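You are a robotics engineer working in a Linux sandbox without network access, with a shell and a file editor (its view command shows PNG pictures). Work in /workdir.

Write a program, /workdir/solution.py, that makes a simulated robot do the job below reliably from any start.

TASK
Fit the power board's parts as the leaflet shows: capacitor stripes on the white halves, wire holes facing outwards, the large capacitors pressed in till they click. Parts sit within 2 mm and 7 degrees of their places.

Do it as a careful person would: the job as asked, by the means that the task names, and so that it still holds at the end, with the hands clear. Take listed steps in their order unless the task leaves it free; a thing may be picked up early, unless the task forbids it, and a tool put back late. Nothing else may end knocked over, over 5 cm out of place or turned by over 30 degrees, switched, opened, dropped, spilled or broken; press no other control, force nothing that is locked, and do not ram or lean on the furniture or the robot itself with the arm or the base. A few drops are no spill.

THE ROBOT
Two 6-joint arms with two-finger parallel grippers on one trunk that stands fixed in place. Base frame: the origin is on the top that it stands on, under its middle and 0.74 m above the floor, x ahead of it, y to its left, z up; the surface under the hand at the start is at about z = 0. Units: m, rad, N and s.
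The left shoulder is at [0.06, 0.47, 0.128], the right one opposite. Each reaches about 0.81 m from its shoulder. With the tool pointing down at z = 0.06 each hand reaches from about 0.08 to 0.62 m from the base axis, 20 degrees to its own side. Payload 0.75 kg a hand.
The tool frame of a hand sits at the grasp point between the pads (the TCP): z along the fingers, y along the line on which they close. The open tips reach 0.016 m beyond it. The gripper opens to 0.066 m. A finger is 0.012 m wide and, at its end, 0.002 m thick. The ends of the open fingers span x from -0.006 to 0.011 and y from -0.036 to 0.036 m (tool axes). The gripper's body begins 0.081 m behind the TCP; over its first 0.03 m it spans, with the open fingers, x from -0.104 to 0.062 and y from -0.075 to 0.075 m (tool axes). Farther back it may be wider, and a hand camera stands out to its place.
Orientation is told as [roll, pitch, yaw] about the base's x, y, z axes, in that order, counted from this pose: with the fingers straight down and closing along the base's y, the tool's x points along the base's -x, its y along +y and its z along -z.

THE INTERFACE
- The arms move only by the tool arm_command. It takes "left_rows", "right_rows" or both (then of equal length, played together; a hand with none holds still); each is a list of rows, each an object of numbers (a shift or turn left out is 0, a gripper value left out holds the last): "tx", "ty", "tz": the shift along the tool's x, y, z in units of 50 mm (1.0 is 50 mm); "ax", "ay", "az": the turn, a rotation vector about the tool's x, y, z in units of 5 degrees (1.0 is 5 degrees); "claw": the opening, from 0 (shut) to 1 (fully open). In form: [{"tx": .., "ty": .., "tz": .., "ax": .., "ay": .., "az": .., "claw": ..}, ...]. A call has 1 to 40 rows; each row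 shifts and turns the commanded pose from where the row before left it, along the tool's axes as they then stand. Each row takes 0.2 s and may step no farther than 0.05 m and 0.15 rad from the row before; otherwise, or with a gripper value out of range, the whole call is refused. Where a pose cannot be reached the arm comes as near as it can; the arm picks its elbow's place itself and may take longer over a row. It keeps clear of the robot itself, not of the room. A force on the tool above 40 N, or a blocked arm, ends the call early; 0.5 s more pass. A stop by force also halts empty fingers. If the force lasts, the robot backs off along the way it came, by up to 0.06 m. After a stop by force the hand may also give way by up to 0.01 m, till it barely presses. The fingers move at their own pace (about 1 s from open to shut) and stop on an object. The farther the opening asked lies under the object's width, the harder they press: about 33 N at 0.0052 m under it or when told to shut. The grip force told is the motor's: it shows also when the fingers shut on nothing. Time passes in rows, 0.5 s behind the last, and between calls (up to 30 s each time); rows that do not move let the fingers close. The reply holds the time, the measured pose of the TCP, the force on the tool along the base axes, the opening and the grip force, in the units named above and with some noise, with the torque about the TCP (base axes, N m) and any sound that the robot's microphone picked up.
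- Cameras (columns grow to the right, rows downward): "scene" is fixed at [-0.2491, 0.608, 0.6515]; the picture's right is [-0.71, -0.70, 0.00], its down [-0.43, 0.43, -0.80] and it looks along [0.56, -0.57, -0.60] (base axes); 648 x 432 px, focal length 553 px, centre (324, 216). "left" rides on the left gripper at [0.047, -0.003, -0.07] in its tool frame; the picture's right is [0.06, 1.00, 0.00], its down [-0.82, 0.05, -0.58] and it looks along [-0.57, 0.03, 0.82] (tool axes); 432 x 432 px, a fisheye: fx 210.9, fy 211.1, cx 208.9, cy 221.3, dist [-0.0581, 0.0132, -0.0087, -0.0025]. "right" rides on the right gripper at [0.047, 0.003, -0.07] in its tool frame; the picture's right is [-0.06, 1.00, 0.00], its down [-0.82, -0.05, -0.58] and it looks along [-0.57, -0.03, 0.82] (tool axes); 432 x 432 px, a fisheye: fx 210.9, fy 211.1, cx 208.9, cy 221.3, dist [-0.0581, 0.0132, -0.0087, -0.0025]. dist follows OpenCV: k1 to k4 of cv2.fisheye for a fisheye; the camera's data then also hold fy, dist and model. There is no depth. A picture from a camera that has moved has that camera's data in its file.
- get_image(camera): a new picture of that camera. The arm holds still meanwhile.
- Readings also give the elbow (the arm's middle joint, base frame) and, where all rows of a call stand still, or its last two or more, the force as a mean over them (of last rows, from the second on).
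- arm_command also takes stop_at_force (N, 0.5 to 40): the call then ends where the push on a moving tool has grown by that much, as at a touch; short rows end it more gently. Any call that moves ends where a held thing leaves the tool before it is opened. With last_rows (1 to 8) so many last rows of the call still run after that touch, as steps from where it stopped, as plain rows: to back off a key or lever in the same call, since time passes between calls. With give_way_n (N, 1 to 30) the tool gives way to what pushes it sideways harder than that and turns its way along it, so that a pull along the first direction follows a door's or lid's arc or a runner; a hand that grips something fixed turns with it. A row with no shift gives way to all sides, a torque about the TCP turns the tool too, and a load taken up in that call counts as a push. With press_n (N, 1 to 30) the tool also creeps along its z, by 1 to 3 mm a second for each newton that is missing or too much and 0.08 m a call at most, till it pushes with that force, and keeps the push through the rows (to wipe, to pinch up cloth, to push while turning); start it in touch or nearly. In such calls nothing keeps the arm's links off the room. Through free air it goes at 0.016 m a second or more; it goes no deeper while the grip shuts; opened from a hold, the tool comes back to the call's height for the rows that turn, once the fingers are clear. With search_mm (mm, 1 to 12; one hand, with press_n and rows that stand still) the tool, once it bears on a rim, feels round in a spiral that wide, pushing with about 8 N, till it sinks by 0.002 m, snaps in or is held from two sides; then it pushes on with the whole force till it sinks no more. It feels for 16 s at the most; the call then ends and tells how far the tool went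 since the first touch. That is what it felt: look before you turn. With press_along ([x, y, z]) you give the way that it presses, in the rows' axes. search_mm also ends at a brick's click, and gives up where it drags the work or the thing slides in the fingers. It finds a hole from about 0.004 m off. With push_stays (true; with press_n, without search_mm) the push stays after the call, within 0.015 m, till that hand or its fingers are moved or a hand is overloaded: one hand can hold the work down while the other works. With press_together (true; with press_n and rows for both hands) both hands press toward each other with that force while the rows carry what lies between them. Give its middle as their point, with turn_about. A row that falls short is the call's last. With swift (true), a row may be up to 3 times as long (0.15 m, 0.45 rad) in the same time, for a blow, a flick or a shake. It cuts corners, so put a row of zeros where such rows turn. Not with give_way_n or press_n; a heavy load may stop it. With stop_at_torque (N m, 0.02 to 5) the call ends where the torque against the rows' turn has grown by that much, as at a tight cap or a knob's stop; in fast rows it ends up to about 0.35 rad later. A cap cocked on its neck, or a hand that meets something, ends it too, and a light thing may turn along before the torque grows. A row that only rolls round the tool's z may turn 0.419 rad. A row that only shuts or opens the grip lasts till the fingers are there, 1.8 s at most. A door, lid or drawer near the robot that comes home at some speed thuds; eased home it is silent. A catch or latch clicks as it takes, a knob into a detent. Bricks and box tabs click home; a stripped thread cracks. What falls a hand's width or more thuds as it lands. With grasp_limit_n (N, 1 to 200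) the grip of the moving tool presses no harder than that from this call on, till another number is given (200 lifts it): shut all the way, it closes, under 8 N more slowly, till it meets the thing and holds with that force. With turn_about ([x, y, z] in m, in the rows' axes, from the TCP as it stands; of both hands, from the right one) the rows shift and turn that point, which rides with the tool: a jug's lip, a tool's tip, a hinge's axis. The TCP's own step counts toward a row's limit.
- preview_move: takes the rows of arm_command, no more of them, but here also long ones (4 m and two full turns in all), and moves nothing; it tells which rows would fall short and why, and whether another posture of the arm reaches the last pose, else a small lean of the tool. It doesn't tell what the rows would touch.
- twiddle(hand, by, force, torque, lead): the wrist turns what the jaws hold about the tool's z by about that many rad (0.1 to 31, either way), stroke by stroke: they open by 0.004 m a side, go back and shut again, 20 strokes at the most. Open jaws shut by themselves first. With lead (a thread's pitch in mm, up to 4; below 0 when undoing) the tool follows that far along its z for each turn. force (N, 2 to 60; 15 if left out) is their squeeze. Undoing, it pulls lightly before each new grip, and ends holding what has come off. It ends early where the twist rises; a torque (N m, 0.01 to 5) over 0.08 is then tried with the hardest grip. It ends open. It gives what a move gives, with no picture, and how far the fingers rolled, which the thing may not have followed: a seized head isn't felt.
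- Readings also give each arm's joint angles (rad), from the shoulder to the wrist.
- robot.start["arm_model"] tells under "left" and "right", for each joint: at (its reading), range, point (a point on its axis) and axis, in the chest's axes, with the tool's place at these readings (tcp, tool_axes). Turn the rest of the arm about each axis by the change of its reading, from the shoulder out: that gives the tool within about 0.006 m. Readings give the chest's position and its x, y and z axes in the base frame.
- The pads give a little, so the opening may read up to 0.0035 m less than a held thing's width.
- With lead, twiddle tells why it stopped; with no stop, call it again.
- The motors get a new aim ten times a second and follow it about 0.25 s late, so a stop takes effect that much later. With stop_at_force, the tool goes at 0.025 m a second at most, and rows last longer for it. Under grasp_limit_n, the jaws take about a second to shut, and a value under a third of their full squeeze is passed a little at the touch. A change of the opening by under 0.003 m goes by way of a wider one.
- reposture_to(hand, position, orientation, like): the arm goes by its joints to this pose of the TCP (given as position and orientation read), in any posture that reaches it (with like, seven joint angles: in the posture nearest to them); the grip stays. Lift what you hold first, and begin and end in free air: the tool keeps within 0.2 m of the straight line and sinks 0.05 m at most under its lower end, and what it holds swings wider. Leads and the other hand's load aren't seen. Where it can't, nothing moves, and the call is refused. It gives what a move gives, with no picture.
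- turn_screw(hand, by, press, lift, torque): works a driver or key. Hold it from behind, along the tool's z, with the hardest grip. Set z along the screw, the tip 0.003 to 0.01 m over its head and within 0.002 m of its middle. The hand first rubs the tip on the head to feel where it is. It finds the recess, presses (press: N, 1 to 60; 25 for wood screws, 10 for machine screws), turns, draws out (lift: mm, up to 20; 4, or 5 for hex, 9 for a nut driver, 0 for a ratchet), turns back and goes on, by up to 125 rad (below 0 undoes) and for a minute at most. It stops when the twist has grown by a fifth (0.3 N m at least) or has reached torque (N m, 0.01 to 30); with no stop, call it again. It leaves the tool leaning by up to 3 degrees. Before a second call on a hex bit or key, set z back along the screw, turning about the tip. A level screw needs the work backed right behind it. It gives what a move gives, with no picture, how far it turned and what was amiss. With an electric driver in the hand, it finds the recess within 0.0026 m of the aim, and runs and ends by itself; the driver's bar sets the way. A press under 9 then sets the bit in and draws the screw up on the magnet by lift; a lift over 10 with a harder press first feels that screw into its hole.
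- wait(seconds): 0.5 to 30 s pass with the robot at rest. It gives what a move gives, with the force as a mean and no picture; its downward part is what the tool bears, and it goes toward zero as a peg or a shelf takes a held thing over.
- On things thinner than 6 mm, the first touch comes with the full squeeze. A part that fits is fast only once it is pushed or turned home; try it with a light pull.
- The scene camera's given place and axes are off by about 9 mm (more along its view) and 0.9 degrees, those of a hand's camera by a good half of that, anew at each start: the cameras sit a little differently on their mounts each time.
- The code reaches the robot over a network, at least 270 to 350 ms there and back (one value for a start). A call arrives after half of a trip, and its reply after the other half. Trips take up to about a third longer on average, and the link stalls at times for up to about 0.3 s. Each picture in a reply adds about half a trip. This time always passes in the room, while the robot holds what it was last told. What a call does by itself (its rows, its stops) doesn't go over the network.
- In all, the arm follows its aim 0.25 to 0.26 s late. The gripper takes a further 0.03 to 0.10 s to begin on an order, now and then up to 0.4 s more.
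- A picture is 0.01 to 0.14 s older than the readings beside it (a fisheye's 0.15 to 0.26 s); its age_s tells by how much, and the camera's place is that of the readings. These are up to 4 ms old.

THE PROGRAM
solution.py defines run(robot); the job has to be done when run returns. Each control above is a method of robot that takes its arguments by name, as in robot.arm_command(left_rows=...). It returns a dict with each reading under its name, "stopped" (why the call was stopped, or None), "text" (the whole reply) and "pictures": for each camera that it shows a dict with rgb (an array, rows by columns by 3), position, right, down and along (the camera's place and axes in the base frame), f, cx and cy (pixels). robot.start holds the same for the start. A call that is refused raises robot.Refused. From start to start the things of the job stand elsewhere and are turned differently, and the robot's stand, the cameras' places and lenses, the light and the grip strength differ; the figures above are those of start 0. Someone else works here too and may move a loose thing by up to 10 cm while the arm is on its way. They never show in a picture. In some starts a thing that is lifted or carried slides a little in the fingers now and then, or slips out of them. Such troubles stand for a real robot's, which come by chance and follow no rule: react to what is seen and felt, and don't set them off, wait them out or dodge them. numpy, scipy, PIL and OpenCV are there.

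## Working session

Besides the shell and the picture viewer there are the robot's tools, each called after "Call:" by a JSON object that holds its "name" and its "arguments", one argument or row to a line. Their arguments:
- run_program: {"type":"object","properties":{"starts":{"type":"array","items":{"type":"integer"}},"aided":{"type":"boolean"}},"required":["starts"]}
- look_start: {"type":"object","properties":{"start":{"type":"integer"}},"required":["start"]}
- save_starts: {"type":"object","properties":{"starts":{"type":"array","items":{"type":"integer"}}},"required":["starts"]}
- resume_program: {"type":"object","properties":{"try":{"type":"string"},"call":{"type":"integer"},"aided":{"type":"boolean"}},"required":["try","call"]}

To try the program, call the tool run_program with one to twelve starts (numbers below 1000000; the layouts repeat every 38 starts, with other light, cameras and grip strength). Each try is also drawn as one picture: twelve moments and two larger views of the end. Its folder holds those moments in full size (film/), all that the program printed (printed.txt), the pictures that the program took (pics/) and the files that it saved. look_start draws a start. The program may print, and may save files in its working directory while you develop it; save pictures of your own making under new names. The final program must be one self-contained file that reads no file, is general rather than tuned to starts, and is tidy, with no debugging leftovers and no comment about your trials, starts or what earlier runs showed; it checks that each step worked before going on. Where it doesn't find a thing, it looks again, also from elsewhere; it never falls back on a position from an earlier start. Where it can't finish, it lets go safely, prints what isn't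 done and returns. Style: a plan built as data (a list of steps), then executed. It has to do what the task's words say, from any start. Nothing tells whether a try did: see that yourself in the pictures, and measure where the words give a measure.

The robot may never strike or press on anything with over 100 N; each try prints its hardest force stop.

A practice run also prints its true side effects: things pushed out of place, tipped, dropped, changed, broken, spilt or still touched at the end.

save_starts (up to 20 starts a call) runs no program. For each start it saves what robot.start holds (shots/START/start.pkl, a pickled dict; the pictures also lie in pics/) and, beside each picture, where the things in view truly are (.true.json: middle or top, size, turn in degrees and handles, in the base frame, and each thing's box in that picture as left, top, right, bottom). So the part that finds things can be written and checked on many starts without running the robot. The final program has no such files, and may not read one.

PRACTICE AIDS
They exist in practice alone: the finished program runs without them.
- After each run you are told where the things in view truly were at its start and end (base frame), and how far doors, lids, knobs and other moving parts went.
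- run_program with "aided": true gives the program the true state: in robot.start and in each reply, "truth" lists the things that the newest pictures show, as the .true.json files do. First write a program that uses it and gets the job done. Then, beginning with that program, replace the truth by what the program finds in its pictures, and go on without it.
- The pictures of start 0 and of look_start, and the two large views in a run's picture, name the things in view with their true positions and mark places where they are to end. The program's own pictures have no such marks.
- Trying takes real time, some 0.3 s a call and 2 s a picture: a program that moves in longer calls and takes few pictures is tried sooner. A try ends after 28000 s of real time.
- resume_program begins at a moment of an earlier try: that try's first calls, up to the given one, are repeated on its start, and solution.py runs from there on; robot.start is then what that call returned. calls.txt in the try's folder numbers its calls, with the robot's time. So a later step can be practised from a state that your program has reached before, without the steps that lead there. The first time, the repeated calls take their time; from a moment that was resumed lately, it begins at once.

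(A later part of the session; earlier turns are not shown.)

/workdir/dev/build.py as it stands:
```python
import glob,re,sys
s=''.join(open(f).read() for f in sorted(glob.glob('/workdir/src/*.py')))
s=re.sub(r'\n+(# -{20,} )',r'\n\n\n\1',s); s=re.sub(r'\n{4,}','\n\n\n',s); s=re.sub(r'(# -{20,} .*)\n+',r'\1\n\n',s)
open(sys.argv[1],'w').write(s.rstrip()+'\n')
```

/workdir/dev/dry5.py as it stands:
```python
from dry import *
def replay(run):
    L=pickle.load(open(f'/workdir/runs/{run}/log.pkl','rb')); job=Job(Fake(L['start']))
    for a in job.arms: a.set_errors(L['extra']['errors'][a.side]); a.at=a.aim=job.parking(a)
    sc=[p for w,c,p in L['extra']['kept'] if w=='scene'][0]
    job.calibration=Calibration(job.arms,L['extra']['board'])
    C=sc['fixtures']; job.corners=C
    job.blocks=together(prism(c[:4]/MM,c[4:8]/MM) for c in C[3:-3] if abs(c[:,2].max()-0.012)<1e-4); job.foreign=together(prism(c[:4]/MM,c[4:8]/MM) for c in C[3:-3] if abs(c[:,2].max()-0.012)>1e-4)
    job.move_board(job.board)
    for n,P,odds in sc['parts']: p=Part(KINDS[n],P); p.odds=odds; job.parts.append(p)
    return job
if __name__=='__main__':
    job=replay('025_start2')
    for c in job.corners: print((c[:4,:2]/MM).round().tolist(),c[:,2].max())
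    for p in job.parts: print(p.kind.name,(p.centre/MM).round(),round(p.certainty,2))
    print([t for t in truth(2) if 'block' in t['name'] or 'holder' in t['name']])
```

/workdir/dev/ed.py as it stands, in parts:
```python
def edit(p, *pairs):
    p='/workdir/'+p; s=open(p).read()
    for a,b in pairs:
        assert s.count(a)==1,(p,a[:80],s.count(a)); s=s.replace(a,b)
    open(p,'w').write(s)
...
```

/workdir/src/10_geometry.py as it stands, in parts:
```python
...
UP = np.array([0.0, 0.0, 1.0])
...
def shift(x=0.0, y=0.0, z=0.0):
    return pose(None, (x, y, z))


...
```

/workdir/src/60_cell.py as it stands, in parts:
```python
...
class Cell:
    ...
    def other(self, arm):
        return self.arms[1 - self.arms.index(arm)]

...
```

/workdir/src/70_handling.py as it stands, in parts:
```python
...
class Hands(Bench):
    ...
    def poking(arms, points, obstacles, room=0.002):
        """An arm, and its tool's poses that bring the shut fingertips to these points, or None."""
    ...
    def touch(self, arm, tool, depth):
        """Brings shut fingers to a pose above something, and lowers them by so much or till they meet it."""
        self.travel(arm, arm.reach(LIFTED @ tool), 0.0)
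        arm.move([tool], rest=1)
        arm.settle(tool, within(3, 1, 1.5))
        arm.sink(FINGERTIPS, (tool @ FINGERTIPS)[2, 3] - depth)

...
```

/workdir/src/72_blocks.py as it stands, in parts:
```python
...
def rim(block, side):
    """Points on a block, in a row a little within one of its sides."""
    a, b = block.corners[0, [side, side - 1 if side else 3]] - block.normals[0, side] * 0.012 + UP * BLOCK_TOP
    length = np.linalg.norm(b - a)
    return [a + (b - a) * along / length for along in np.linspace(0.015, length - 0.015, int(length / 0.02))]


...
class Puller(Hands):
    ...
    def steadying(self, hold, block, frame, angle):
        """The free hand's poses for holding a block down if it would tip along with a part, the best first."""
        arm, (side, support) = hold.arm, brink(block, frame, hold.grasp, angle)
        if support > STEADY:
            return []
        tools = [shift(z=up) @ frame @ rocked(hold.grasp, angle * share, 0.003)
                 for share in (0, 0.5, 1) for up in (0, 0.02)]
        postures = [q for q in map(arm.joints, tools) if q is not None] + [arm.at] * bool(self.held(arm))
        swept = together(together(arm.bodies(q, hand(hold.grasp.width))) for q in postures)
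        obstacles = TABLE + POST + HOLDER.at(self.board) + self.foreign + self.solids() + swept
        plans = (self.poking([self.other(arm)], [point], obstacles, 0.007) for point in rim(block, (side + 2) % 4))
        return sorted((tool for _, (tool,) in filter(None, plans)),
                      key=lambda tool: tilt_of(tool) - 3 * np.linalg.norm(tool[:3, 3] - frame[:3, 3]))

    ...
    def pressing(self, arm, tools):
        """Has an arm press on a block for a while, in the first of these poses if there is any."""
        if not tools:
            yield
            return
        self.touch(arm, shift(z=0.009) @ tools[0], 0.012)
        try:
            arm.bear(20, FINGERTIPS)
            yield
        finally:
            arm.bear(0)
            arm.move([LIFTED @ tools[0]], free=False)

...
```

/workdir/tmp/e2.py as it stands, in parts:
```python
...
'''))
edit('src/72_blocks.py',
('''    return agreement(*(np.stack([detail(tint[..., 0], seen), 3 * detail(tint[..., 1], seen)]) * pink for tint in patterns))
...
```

```bash
cd /workdir; cat dev/hooks.py dev/j4.py
```

```text
import time, traceback, functools
_T = open('trace.txt', 'w'); _S = dict(r=None, fits=None, depth=0)
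def clock(): r = _S['r']; return r.last.get('clock', 0) if r else 0
def T(*a): print('%4.0f %s' % (clock(), ' ' * _S['depth']), *a, file=_T, flush=True)
def sounds(rep): return [l for l in rep['text'].split('\n') if not l.startswith(('left', 'right', 'chest', 'clock', 'stopped in'))]
def keep(what, obj):
    r = _S['r']; r.extra.setdefault('kept', []).append((what, len(r.log), obj))
def pack(fits):
    return dict(kind=fits.kind.name, R=fits.R, centre=fits.centre, strayed=fits.strayed, firmness=fits.firmness, score=fits.score, share=fits.share, glimpses=[g.args for g in fits.glimpses])
def hook(cls, name):
    def deco(f):
        old = cls.__dict__[name]; static = isinstance(old, staticmethod); old = old.__func__ if static else old
        def new(*a, **k): return f(old, *a, **k)
        setattr(cls, name, staticmethod(new) if static else new)
    return deco
def nest(old, *a, **k):
    _S['depth'] += 1
    try: return old(*a, **k)
    finally: _S['depth'] -= 1
@hook(Glimpse, '__init__')
def _(old, self, view, centre, radius, slide, frame=np.eye(4), swayed=False, blockers=Solids(), lenience=1):
    old(self, view, centre, radius, slide, frame, swayed, blockers, lenience); B = view.blockers + blockers
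    self.args = (getattr(view, 'call', None), view.pose, (B.corners.astype(np.float32), B.normals.astype(np.float32)), centre, radius, slide, frame, swayed, lenience)
@hook(Arm, 'look')
def _(old, self):
    v = old(self); v.call = len(self.robot.log); self.robot.log[-1]['pose'] = v.pose; return v
@hook(Arm, 'read')
def _(old, self, reply):
    old(self, reply)
    if reply.get('heard'): T('HEARD', reply['heard'])
    if reply.get('stopped'): T('STOPPED', self.side, reply['stopped'])
@hook(Fits, 'rank')
def _(old, self, *a): _S['fits'] = self; return old(self, *a)
def true_of(name, near):
    for e in _S['r'].log[::-1]:
        if e['kind'] == 'pic':
            ts = [t for t in e['rep'].get('truth', []) if t['name'] == name]
            return min(ts, key=lambda t: np.linalg.norm(np.array(t['centre']) - near), default=None)
def desc(h): G = h.grasp.pose; return '%s(%.0f,%.0f,h%.0f)' % (h.arm.side[0], np.arccos(np.clip(-G[2, 2], -1, 1)) / DEG, np.arctan2(G[1, 1], G[0, 1]) / DEG % 180, moved(G, PAD)[2] / MM)
def tw(M, n=1): e = to_twist(M); return '%s %s' % ((e[:3] / DEG).round(n), (e[3:] / MM).round(1))
def change(kind, before, after): return '%s %s' % ((rotvec(after[:3, :3] @ before[:3, :3].T) / DEG).round(), ((moved(after, kind.middle) - moved(before, kind.middle)) / MM).round(1))
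def pdesc(p): return '%s %s t%.0f foot %.1f' % (p.kind.name, (p.centre / MM).round(), np.arccos(np.clip(p.pose[2, 2], -1, 1)) / DEG, p.foot / MM)
@hook(Bench, 'calibrate')
def _(old, self):
    nest(old, self); T('calibrated', len(self.calibration.sightings), tw(self.board), 'cpu %.0f' % time.process_time())
    _S['r'].extra.update(errors={a.side: a.errors for a in self.arms}, board=self.board)
@hook(Bench, 'survey')
def _(old, self): nest(old, self); T('surveyed', len(self.parts), 'blocks', len(self.blocks.corners), 'cpu %.0f' % time.process_time()); keep('scene', dict(parts=[(p.kind.name, p.pose, p.odds) for p in self.parts], fixtures=self.fixtures.corners))
@hook(Bench, 'search')
def _(old, self, name, point): T('SEARCH', name, point); nest(old, self, name, point)
@hook(Bench, 'examine')
def _(old, self, part):
    found = nest(old, self, part); keep('examine', pack(_S['fits']))
    t = found and true_of(found.kind.name, found.centre)
    T('examined', part.kind.name, '%.2f' % part.certainty, '->', found and '%s %.2f' % (pdesc(found), found.certainty), t and 'true %s t%s' % ((np.array(t['centre']) / MM).round(), t['tilt'])); return found
@hook(Bench, 'find_board')
def _(old, self): b = self.board; T('FIND BOARD'); nest(old, self); T('board moved', tw(inverse(b) @ self.board))
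@hook(BoardPattern, 'refine')
def _(old, self, view, board, blockers):
    new, q = old(self, view, board, blockers); T('board q %.2f' % q, (to_twist(inverse(board) @ new)[2:5] / [DEG, MM, MM]).round(2)); return new, q
@hook(Route, 'find')
def _(old, self): t = time.process_time(); ch = old(self); T('route', *map(desc, ch), '%.1f' % ch[-1].cost if ch else '', 'cpu %.1f' % (time.process_time() - t)); return ch
@hook(Hands, 'spot')
def _(old, self, arm, part):
    before = self.where(part)
    try: return old(self, arm, part)
    finally: f = _S['fits']; keep('spot', pack(f)); T('spot %.2f' % f.share[0], change(part.kind, before, f.pose()))
@hook(Hands, 'close_on')
def _(old, self, hold, part, grasp): old(self, hold, part, grasp); T('closed', desc(hold), 'width %.1f/%.1f' % (part.width / MM, hold.grasp.width / MM))
@hook(Hands, 'slide')
def _(old, self, part, view): s = old(self, part, view); keep('slide', pack(_S['fits'])); T('slide %.1f share %.2f' % (s / MM, _S['fits'].share[0])); return s
@hook(Hands, 'inspect')
def _(old, self, part):
    before = part.pose; _S['fits'] = None
    try: old(self, part)
    finally:
        f = _S['fits']
        if f:
            keep('held', pack(f)); rival = [s for s, R in zip(f.score, f.R) if np.sum(R * f.R[0]) < 2.7]
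            T('held %.2f' % f.share[0], '%.0f' % f.score[0], 'rival %.0f' % rival[0] if rival else '', change(part.kind, before, f.pose()), 'sway', (f.strayed[0, 6:9] / MM).round(1))
for _name in ('put_down', 'shove'):
    @hook(Hands, _name)
    def _(old, self, part, name=_name): T(name.upper(), part.kind.name); nest(old, self, part)
@hook(Puller, 'rocking_hold')
def _(old, self, route, block):
    t = time.process_time(); h, s = old(self, route, block); w = route.rest[:3, :3] @ h.grasp.pose[:3, 1]
    T('rocking', desc(h), 'way %.0f' % (np.arctan2(w[1], w[0]) / DEG), [round(v / DEG) for v in s], 'cpu %.1f' % (time.process_time() - t)); return h, s
@hook(Puller, 'tip')
def _(old, part, grasp, frame, goal):
    a = part.holder; n = len(_S['r'].log)
    try: ok = None; ok = old(part, grasp, frame, goal); return ok
    finally:
        R = [e['rep'] for e in _S['r'].log[n:]]; now = inverse(frame) @ a.here() @ inverse(grasp.pose)
        T('tip %.0f' % (goal / DEG), ok, 'at %.0f z%.1f' % (np.arcsin(grasp.pose[:3, 1] @ now[:3, 2]) / DEG, now[2, 3] / MM), 'w', *['%.1f' % ((r[a.side + '_grip_width'] - part.width) / MM) for r in R], 'F', *['%.0f' % r[a.side + '_contact_force'][2] for r in R], 'M%.2f' % max(np.linalg.norm(r[a.side + '_wrist_torque']) for r in R))
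@hook(Puller, 'steadying')
def _(old, self, hold, block, frame, angle):
    t = time.process_time(); Ms = old(self, hold, block, frame, angle)
    T('support %.0f' % (brink(block, frame, hold.grasp, angle)[1] / MM), *['steady %s t%.0f' % (((M @ FINGERTIPS)[:3, 3] / MM).round(), tilt_of(M) / DEG) for M in Ms[:1]], 'cpu %.1f' % (time.process_time() - t)); return Ms
@hook(Hands, 'touch')
def _(old, self, arm, tool, depth): old(self, arm, tool, depth); T('touch', ((arm.here() @ FINGERTIPS)[:3, 3] / MM).round(1), 'F', arm.reply[arm.side + '_contact_force'])
@hook(Job, 'make_room')
def _(old, self, part): T('MAKE ROOM', pdesc(part)); keep('cramped', dict(parts=[(p.kind.name, p.pose, p.odds, p.fitted) for p in self.parts], board=self.board)); nest(old, self, part)
_agreement = agreement
def agreement(a, b): _S['agree'] = _S.get('agree', [])[-2:] + [_agreement(a, b)]; return _S['agree'][-1]
@hook(Puller, 'comes_free')
def _(old, self, part):
    a = part.holder; o = a.opening; tool = a.here(); free = old(self, part); f = []
    for e in [e for e in _S['r'].log if e['kind'] == 'pic'][-2:]:
        near = (tool @ part.pose)[:3, 3]; ts = [t for t in e['rep'].get('truth', []) if 'block' in t['name']]
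        t = min(ts, key=lambda t: np.linalg.norm(np.array(t['centre']) - near), default=None); f.append(t and (round(t['centre'][2] / MM), t['tilt']))
    keep('free', dict(call=len(_S['r'].log), tool=tool, pose=part.pose, kind=part.kind.name))
    T('free', free, '%.2f/%.2f/%.2f' % tuple(_S['agree']), 'block', f, 'opening %.1f %.1f' % (o / MM, a.opening / MM)); return free
@hook(Fitter, 'peck')
def _(old, self, part, aim):
    p = old(self, part, aim); a = part.holder; e = inverse(self._goal()) @ a.here() @ part.pose @ PIN_TIPS
    T('peck', 'aim', (moved(inverse(self._goal()), aim[:3, 3])[:2] / MM).round(1), 'hover', _S['hover'], 'end', tw(e), 'F%.0f' % a.reply[a.side + '_contact_force'][2]); return p
@hook(Arm, 'sink')
def _(old, self, tip, height):
    if _S.get('goal'): _S['hover'] = tw(inverse(_S['goal']()) @ self.here() @ tip)
    old(self, tip, height)
@hook(Fitter, 'insert')
def _(old, self, part, place, goal):
    local = inverse(self.board) @ goal; self._goal = _S['goal'] = lambda: self.board @ local; _S['part'] = part
    T('insert', 'tilt %.0f' % (tilt_of(goal @ inverse(part.pose)) / DEG)); nest(old, self, part, place, goal)
@hook(Arm, 'bear')
def _(old, self, force, tip=np.eye(4)):
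    old(self, force, tip)
    if force and _S.get('goal'): T('bear', force, tw(inverse(_S['goal']()) @ self.here() @ tip), 'F%.0f' % self.reply[self.side + '_contact_force'][2])
def board_truth(job, place):
    b = true_of('power board holder', job.board[:3, 3])
    t = true_of(place.name, place.poses(job.board)[0][:3, 3])
    if not (b and t): return ''
    yaw = rotvec(job.board[:3, :3])[2]; d = rz(-yaw) @ (np.array(t['centre']) - b['centre']) / MM - [place.x, place.y, 0]
    return 'true %s z%+.1f yaw %.0f tilt %s' % (d[:2].round(1), t['centre'][2] / MM - 22 - (KINDS[place.name].size[2] / MM - 6) / 2, (t['yaw'] - yaw / DEG - place.degrees + 45) % 90 - 45, t['tilt'])
@hook(Fitter, 'seating')
def _(old, self, place, views):
    s = old(self, place, views); f = _S['fits']; keep('seat', pack(f))
    T('seat', place.name, len(views), '%.2f' % f.share[0], s is not None and tw(s), board_truth(self, place)); return s
@hook(Fitter, 'press_home')
def _(old, self, place, seen): T('PRESS HOME'); nest(old, self, place, seen)
@hook(Job, 'attempt')
def _(old, self, step):
    if not (step.title.startswith('make sure') and step.arguments[0].done): T('==', step.title, 'cpu %.0f' % time.process_time())
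    action = step.action
    def traced(*a):
        try: action(*a)
        except (Trouble, self.robot.Refused) as e: T('TROUBLE', e, [f.name for f in traceback.extract_tb(e.__traceback__) if f.name not in ('new', '_', 'nest', 'traced')][-4:]); raise
        except Exception: T('CRASH', traceback.format_exc()); raise
    return old(self, Step(step.title, traced, step.arguments, step.tries, step.vital))
@hook(Job, 'recover')
def _(old, self):
    try: nest(old, self)
    except (Trouble, self.robot.Refused) as e: T('TROUBLE IN RECOVERY', e); raise
_job_run = run
def run(robot):
    r = _S['r'] = Recorder(robot)
    try: main(r)
    finally: r.dump(); T('end cpu %.0f' % time.process_time())

def main(r):
    job = Job(r)
    for step in make_plan(job)[:2]: job.attempt(step)
    for p in [p for p in job.parts if p.kind.name == 'power relay' and p.centre[1] < 0 and p.centre[0] > 0.4]:
        job.parts.remove(p); job.parts.append(p); f = job.examine(p)
        if f: job.attempt(Step('relay', job.fit, (job.places[9],), tries=2)) if setattr(job, 'locate', lambda n, w, f=f: f) is None else 0
        del job.locate
    job.attempt(Step('sink', job.fit, (job.places[11],), tries=3))
    job.attempt(Step('back', job.draw_back))
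```

```bash
cd /workdir; cat dev/dry6.py | head -60; cat dev/ed.py; sed -n 200,222p runs/031_start111/trace.txt
```

```text
from dry5 import *
for s in sys.argv[1:]:
    job=replay(s)
    for p in job.parts:
        if p.kind.name=="heat sink" and s=="025_start4" and p.centre[1]<-0.2: p.pose=pose(rz(6*DEG),(0.277,-0.236,0.012))
    if s=="024_start35": job.parts=[p for p in job.parts if np.linalg.norm(p.centre[:2]-(0.405,-0.184))>0.03]+[Part(KINDS["heat sink"],pose(rz(-29*DEG),(0.394,-0.188,0.012)))]
    if s in ("025_start4","024_start35"):
        job.parts=[p for p in job.parts if p.kind.name=="heat sink" and p.centre[1]<-0.15 and p.centre[0]<0.5]
        for pl in job.places[:11]: o=Part(KINDS[pl.name],pl.poses(job.board)[0]); o.fitted=True; job.parts.append(o)
    for p in [p for p in job.parts if p.loose]:
        b=job.block_under(p)
        if not b: continue
        t0=time.process_time()
        route=Route(job,p)
        try: h,an=job.rocking_hold(route,b)
        except Trouble as e: print(s,p.kind.name,e); continue
        a=h.arm; rest=p.pose; tool=route.rest@h.grasp.pose; a.at=a.reach(tool); a.opening=h.grasp.width
        p.holder=a; p.pose=inverse(tool)@rest; frame=straightened(tool@inverse(h.grasp.pose),h.grasp.width); out=[]
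        for ang in an[:2]:
            side,sup=brink(b,frame,h.grasp,ang)
            M=(job.steadying(h,b,frame,ang)+[None])[0]; w=None
            if M is not None:
                o=job.other(a); w=find_way(o,o.reach(LIFTED@M),0.0,hand(0.066),job.scenery()+job.body(a))
            out.append('%d sup %.0f %s'%(round(ang/DEG),sup/MM,'' if sup>STEADY else 'NONE' if M is None else '%s t%.0f %s'%(((M@FINGERTIPS)[:3,3]/MM).round(),tilt_of(M)/DEG,bool(w))))
        print(s,p.kind.name,(rest[:2,3]/MM).round(),a.side,' | '.join(out),'cpu %.1f'%(time.process_time()-t0),flush=True)
        p.holder=None; p.pose=rest; a.at=job.parking(a); a.opening=0.066
def edit(p, *pairs):
    p='/workdir/'+p; s=open(p).read()
    for a,b in pairs:
        assert s.count(a)==1,(p,a[:80],s.count(a)); s=s.replace(a,b)
    open(p,'w').write(s)
def between(p, a, b, new):
    p='/workdir/'+p; s=open(p).read(); assert s.count(a)==1,(a,s.count(a)); i=s.index(a); j=s.index(b,i) if b else len(s)
    open(p,'w').write(s[:i]+new+s[j:])
1522   peck aim [0. 0.] hover [-1.1 -0.2  0.2] [ 0.6 -1.  -0.6] end [-1.  -0.2  0.2] [-0.7 -0.1 -6.4] F1
1524   bear 7 [-0.8 -0.6  0.3] [-0.8 -0.1 -0.5] F10
1539  seat transformer 2 0.63 [-0.1 -0.8  0. ] [ 0.4 -0.1  0.8] 
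1539  == fit the heat sink at (72, 42) mm of the board cpu 155
1546  examined heat sink 0.28 -> heat sink [ 393. -189.   30.] t1 foot 4.7 0.45 None
1546  support 26 steady [ 182. -155.   12.] t15 cpu 1.1
1546  rocking r(0,90,h10) way -120 [30, -46] cpu 1.4
1559  spot 0.56 [ 0. -0.  0.] [-0.2  0.5  0.3]
1568  closed r(0,90,h10) width 12.4/12.6
1568  support 26 steady [ 182. -155.   12.] t15 cpu 1.0
1573  TROUBLE the left arm does not reach far enough ['__enter__', 'pressing', 'touch', 'travel']
1650  surveyed 17 blocks 2 cpu 204
1686  examined heat sink 0.29 -> heat sink [ 393. -191.   30.] t0 foot 4.7 0.49 None
1686  support 26 steady [ 181. -155.   12.] t15 cpu 1.4
1686  rocking r(30,90,h10) way 59 [-22, 46] cpu 1.6
1695  spot 0.62 [-0. -1.  0.] [-0.5  1.2  0.8]
1700  closed r(30,90,h10) width 12.4/12.6
1700  support 27 steady [ 181. -155.   12.] t15 cpu 1.3
1710  TROUBLE no clear way for the left arm ['__enter__', 'pressing', 'touch', 'travel']
1770  surveyed 16 blocks 2 cpu 287
1806  examined heat sink 0.19 -> heat sink [ 393. -192.   30.] t1 foot 4.6 0.46 None
1806  rocking r(0,0,h10) way 149 [46, -30] cpu 0.3
1817  spot 0.54 [ 1. -0.  0.] [-0.2  0.6 -0.2]
```

```bash
cd /workdir/dev; python - <<'E'
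from ed import edit
edit('src/72_blocks.py',
("""        plans = (self.poking([self.other(arm)], [point], obstacles, 0.007) for point in rim(block, (side + 2) % 4))
        return sorted((tool for _, (tool,) in filter(None, plans)),
""","""        plans = (self.poking([self.other(arm)], [point + UP * 0.009, point], obstacles, 0.007)
                 for point in rim(block, (side + 2) % 4))
        return sorted((tool for _, (tool, _) in filter(None, plans)),
"""),
('''"""The free hand's poses for holding a block down if it would tip along with a part, the best first."""''','''"""The free hand's poses just over a block, to hold it down if it would tip along, the best first."""'''),
('''"""Has an arm press on a block for a while, in the first of these poses if there is any."""''','''"""Has an arm press on a block for a while, from the first of these poses if there is any."""'''),
("self.touch(arm, shift(z=0.009) @ tools[0], 0.012)","self.touch(arm, tools[0], 0.012)"))
E
head -20 dry5.py; timeout 500 python dry6.py 025_start4 024_start35 025_start1 2>&1 | tail
```

```text
from dry import *
def replay(run):
    L=pickle.load(open(f'/workdir/runs/{run}/log.pkl','rb')); job=Job(Fake(L['start']))
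    for a in job.arms: a.set_errors(L['extra']['errors'][a.side]); a.at=a.aim=job.parking(a)
    sc=[p for w,c,p in L['extra']['kept'] if w=='scene'][0]
    job.calibration=Calibration(job.arms,L['extra']['board'])
    C=sc['fixtures']; job.corners=C
    job.blocks=together(prism(c[:4]/MM,c[4:8]/MM) for c in C[3:-3] if abs(c[:,2].max()-0.012)<1e-4); job.foreign=together(prism(c[:4]/MM,c[4:8]/MM) for c in C[3:-3] if abs(c[:,2].max()-0.012)>1e-4)
    job.move_board(job.board)
    for n,P,odds in sc['parts']: p=Part(KINDS[n],P); p.odds=odds; job.parts.append(p)
    return job
if __name__=='__main__':
    job=replay('025_start2')
    for c in job.corners: print((c[:4,:2]/MM).round().tolist(),c[:,2].max())
    for p in job.parts: print(p.kind.name,(p.centre/MM).round(),round(p.certainty,2))
    print([t for t in truth(2) if 'block' in t['name'] or 'holder' in t['name']])
025_start4 heat sink [ 277. -236.] right -38 sup 22 [ 446. -190.   21.] t56 True | 38 sup 41 NONE cpu 3.6
024_start35 heat sink [ 394. -188.] right 30 sup 27 [ 184. -155.   21.] t15 True | -46 sup 2 [ 181. -158.   21.] t15 True cpu 3.4
025_start1 power relay [ 258. -180.] right 46 sup 95  | -46 sup 97  cpu 0.2
```

```bash
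cd /workdir; python dev/build.py /workdir/solution.py; python -c "import solution; print(solution.run)"; cp solution.py bak/solution_clean_0100.py; rm -rf bak/src_0052; cp -r src bak/src_0100; grep -n -E "open\(|pickle|truth|import " solution.py; wc solution.py; head -30 solution.py
```

```text
<function run at 0x7f537633cc20>
7:import itertools
8:from collections import Counter
9:from collections.abc import Callable
10:from contextlib import contextmanager, suppress
11:from dataclasses import dataclass
12:from functools import cached_property, lru_cache
14:import cv2
15:import numpy as np
16:from scipy.optimize import least_squares
17:from scipy.sparse import csr_array
18:from scipy.spatial import cKDTree
  2986  18317 147163 solution.py
"""Fits the power board's parts as the leaflet shows.

The board's own holes calibrate both arms. The hand cameras then find the parts by fitting models of them to the
pictures. Each part is picked up, passed from hand to hand till it points pins down, measured in the fingers, felt
into its holes, pressed home and looked at. make_plan lists the steps, and run carries them out.
"""
import itertools
from collections import Counter
from collections.abc import Callable
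from contextlib import contextmanager, suppress
from dataclasses import dataclass
from functools import cached_property, lru_cache

import cv2
import numpy as np
from scipy.optimize import least_squares
from scipy.sparse import csr_array
from scipy.spatial import cKDTree

MM = 1e-3
DEG = np.pi / 180
UP = np.array([0.0, 0.0, 1.0])


# ---------------------------------------------------------------- geometry

def rx(a):
    c, s = np.cos(a), np.sin(a)
    return np.array([[1, 0, 0], [0, c, -s], [0, s, c]])
```

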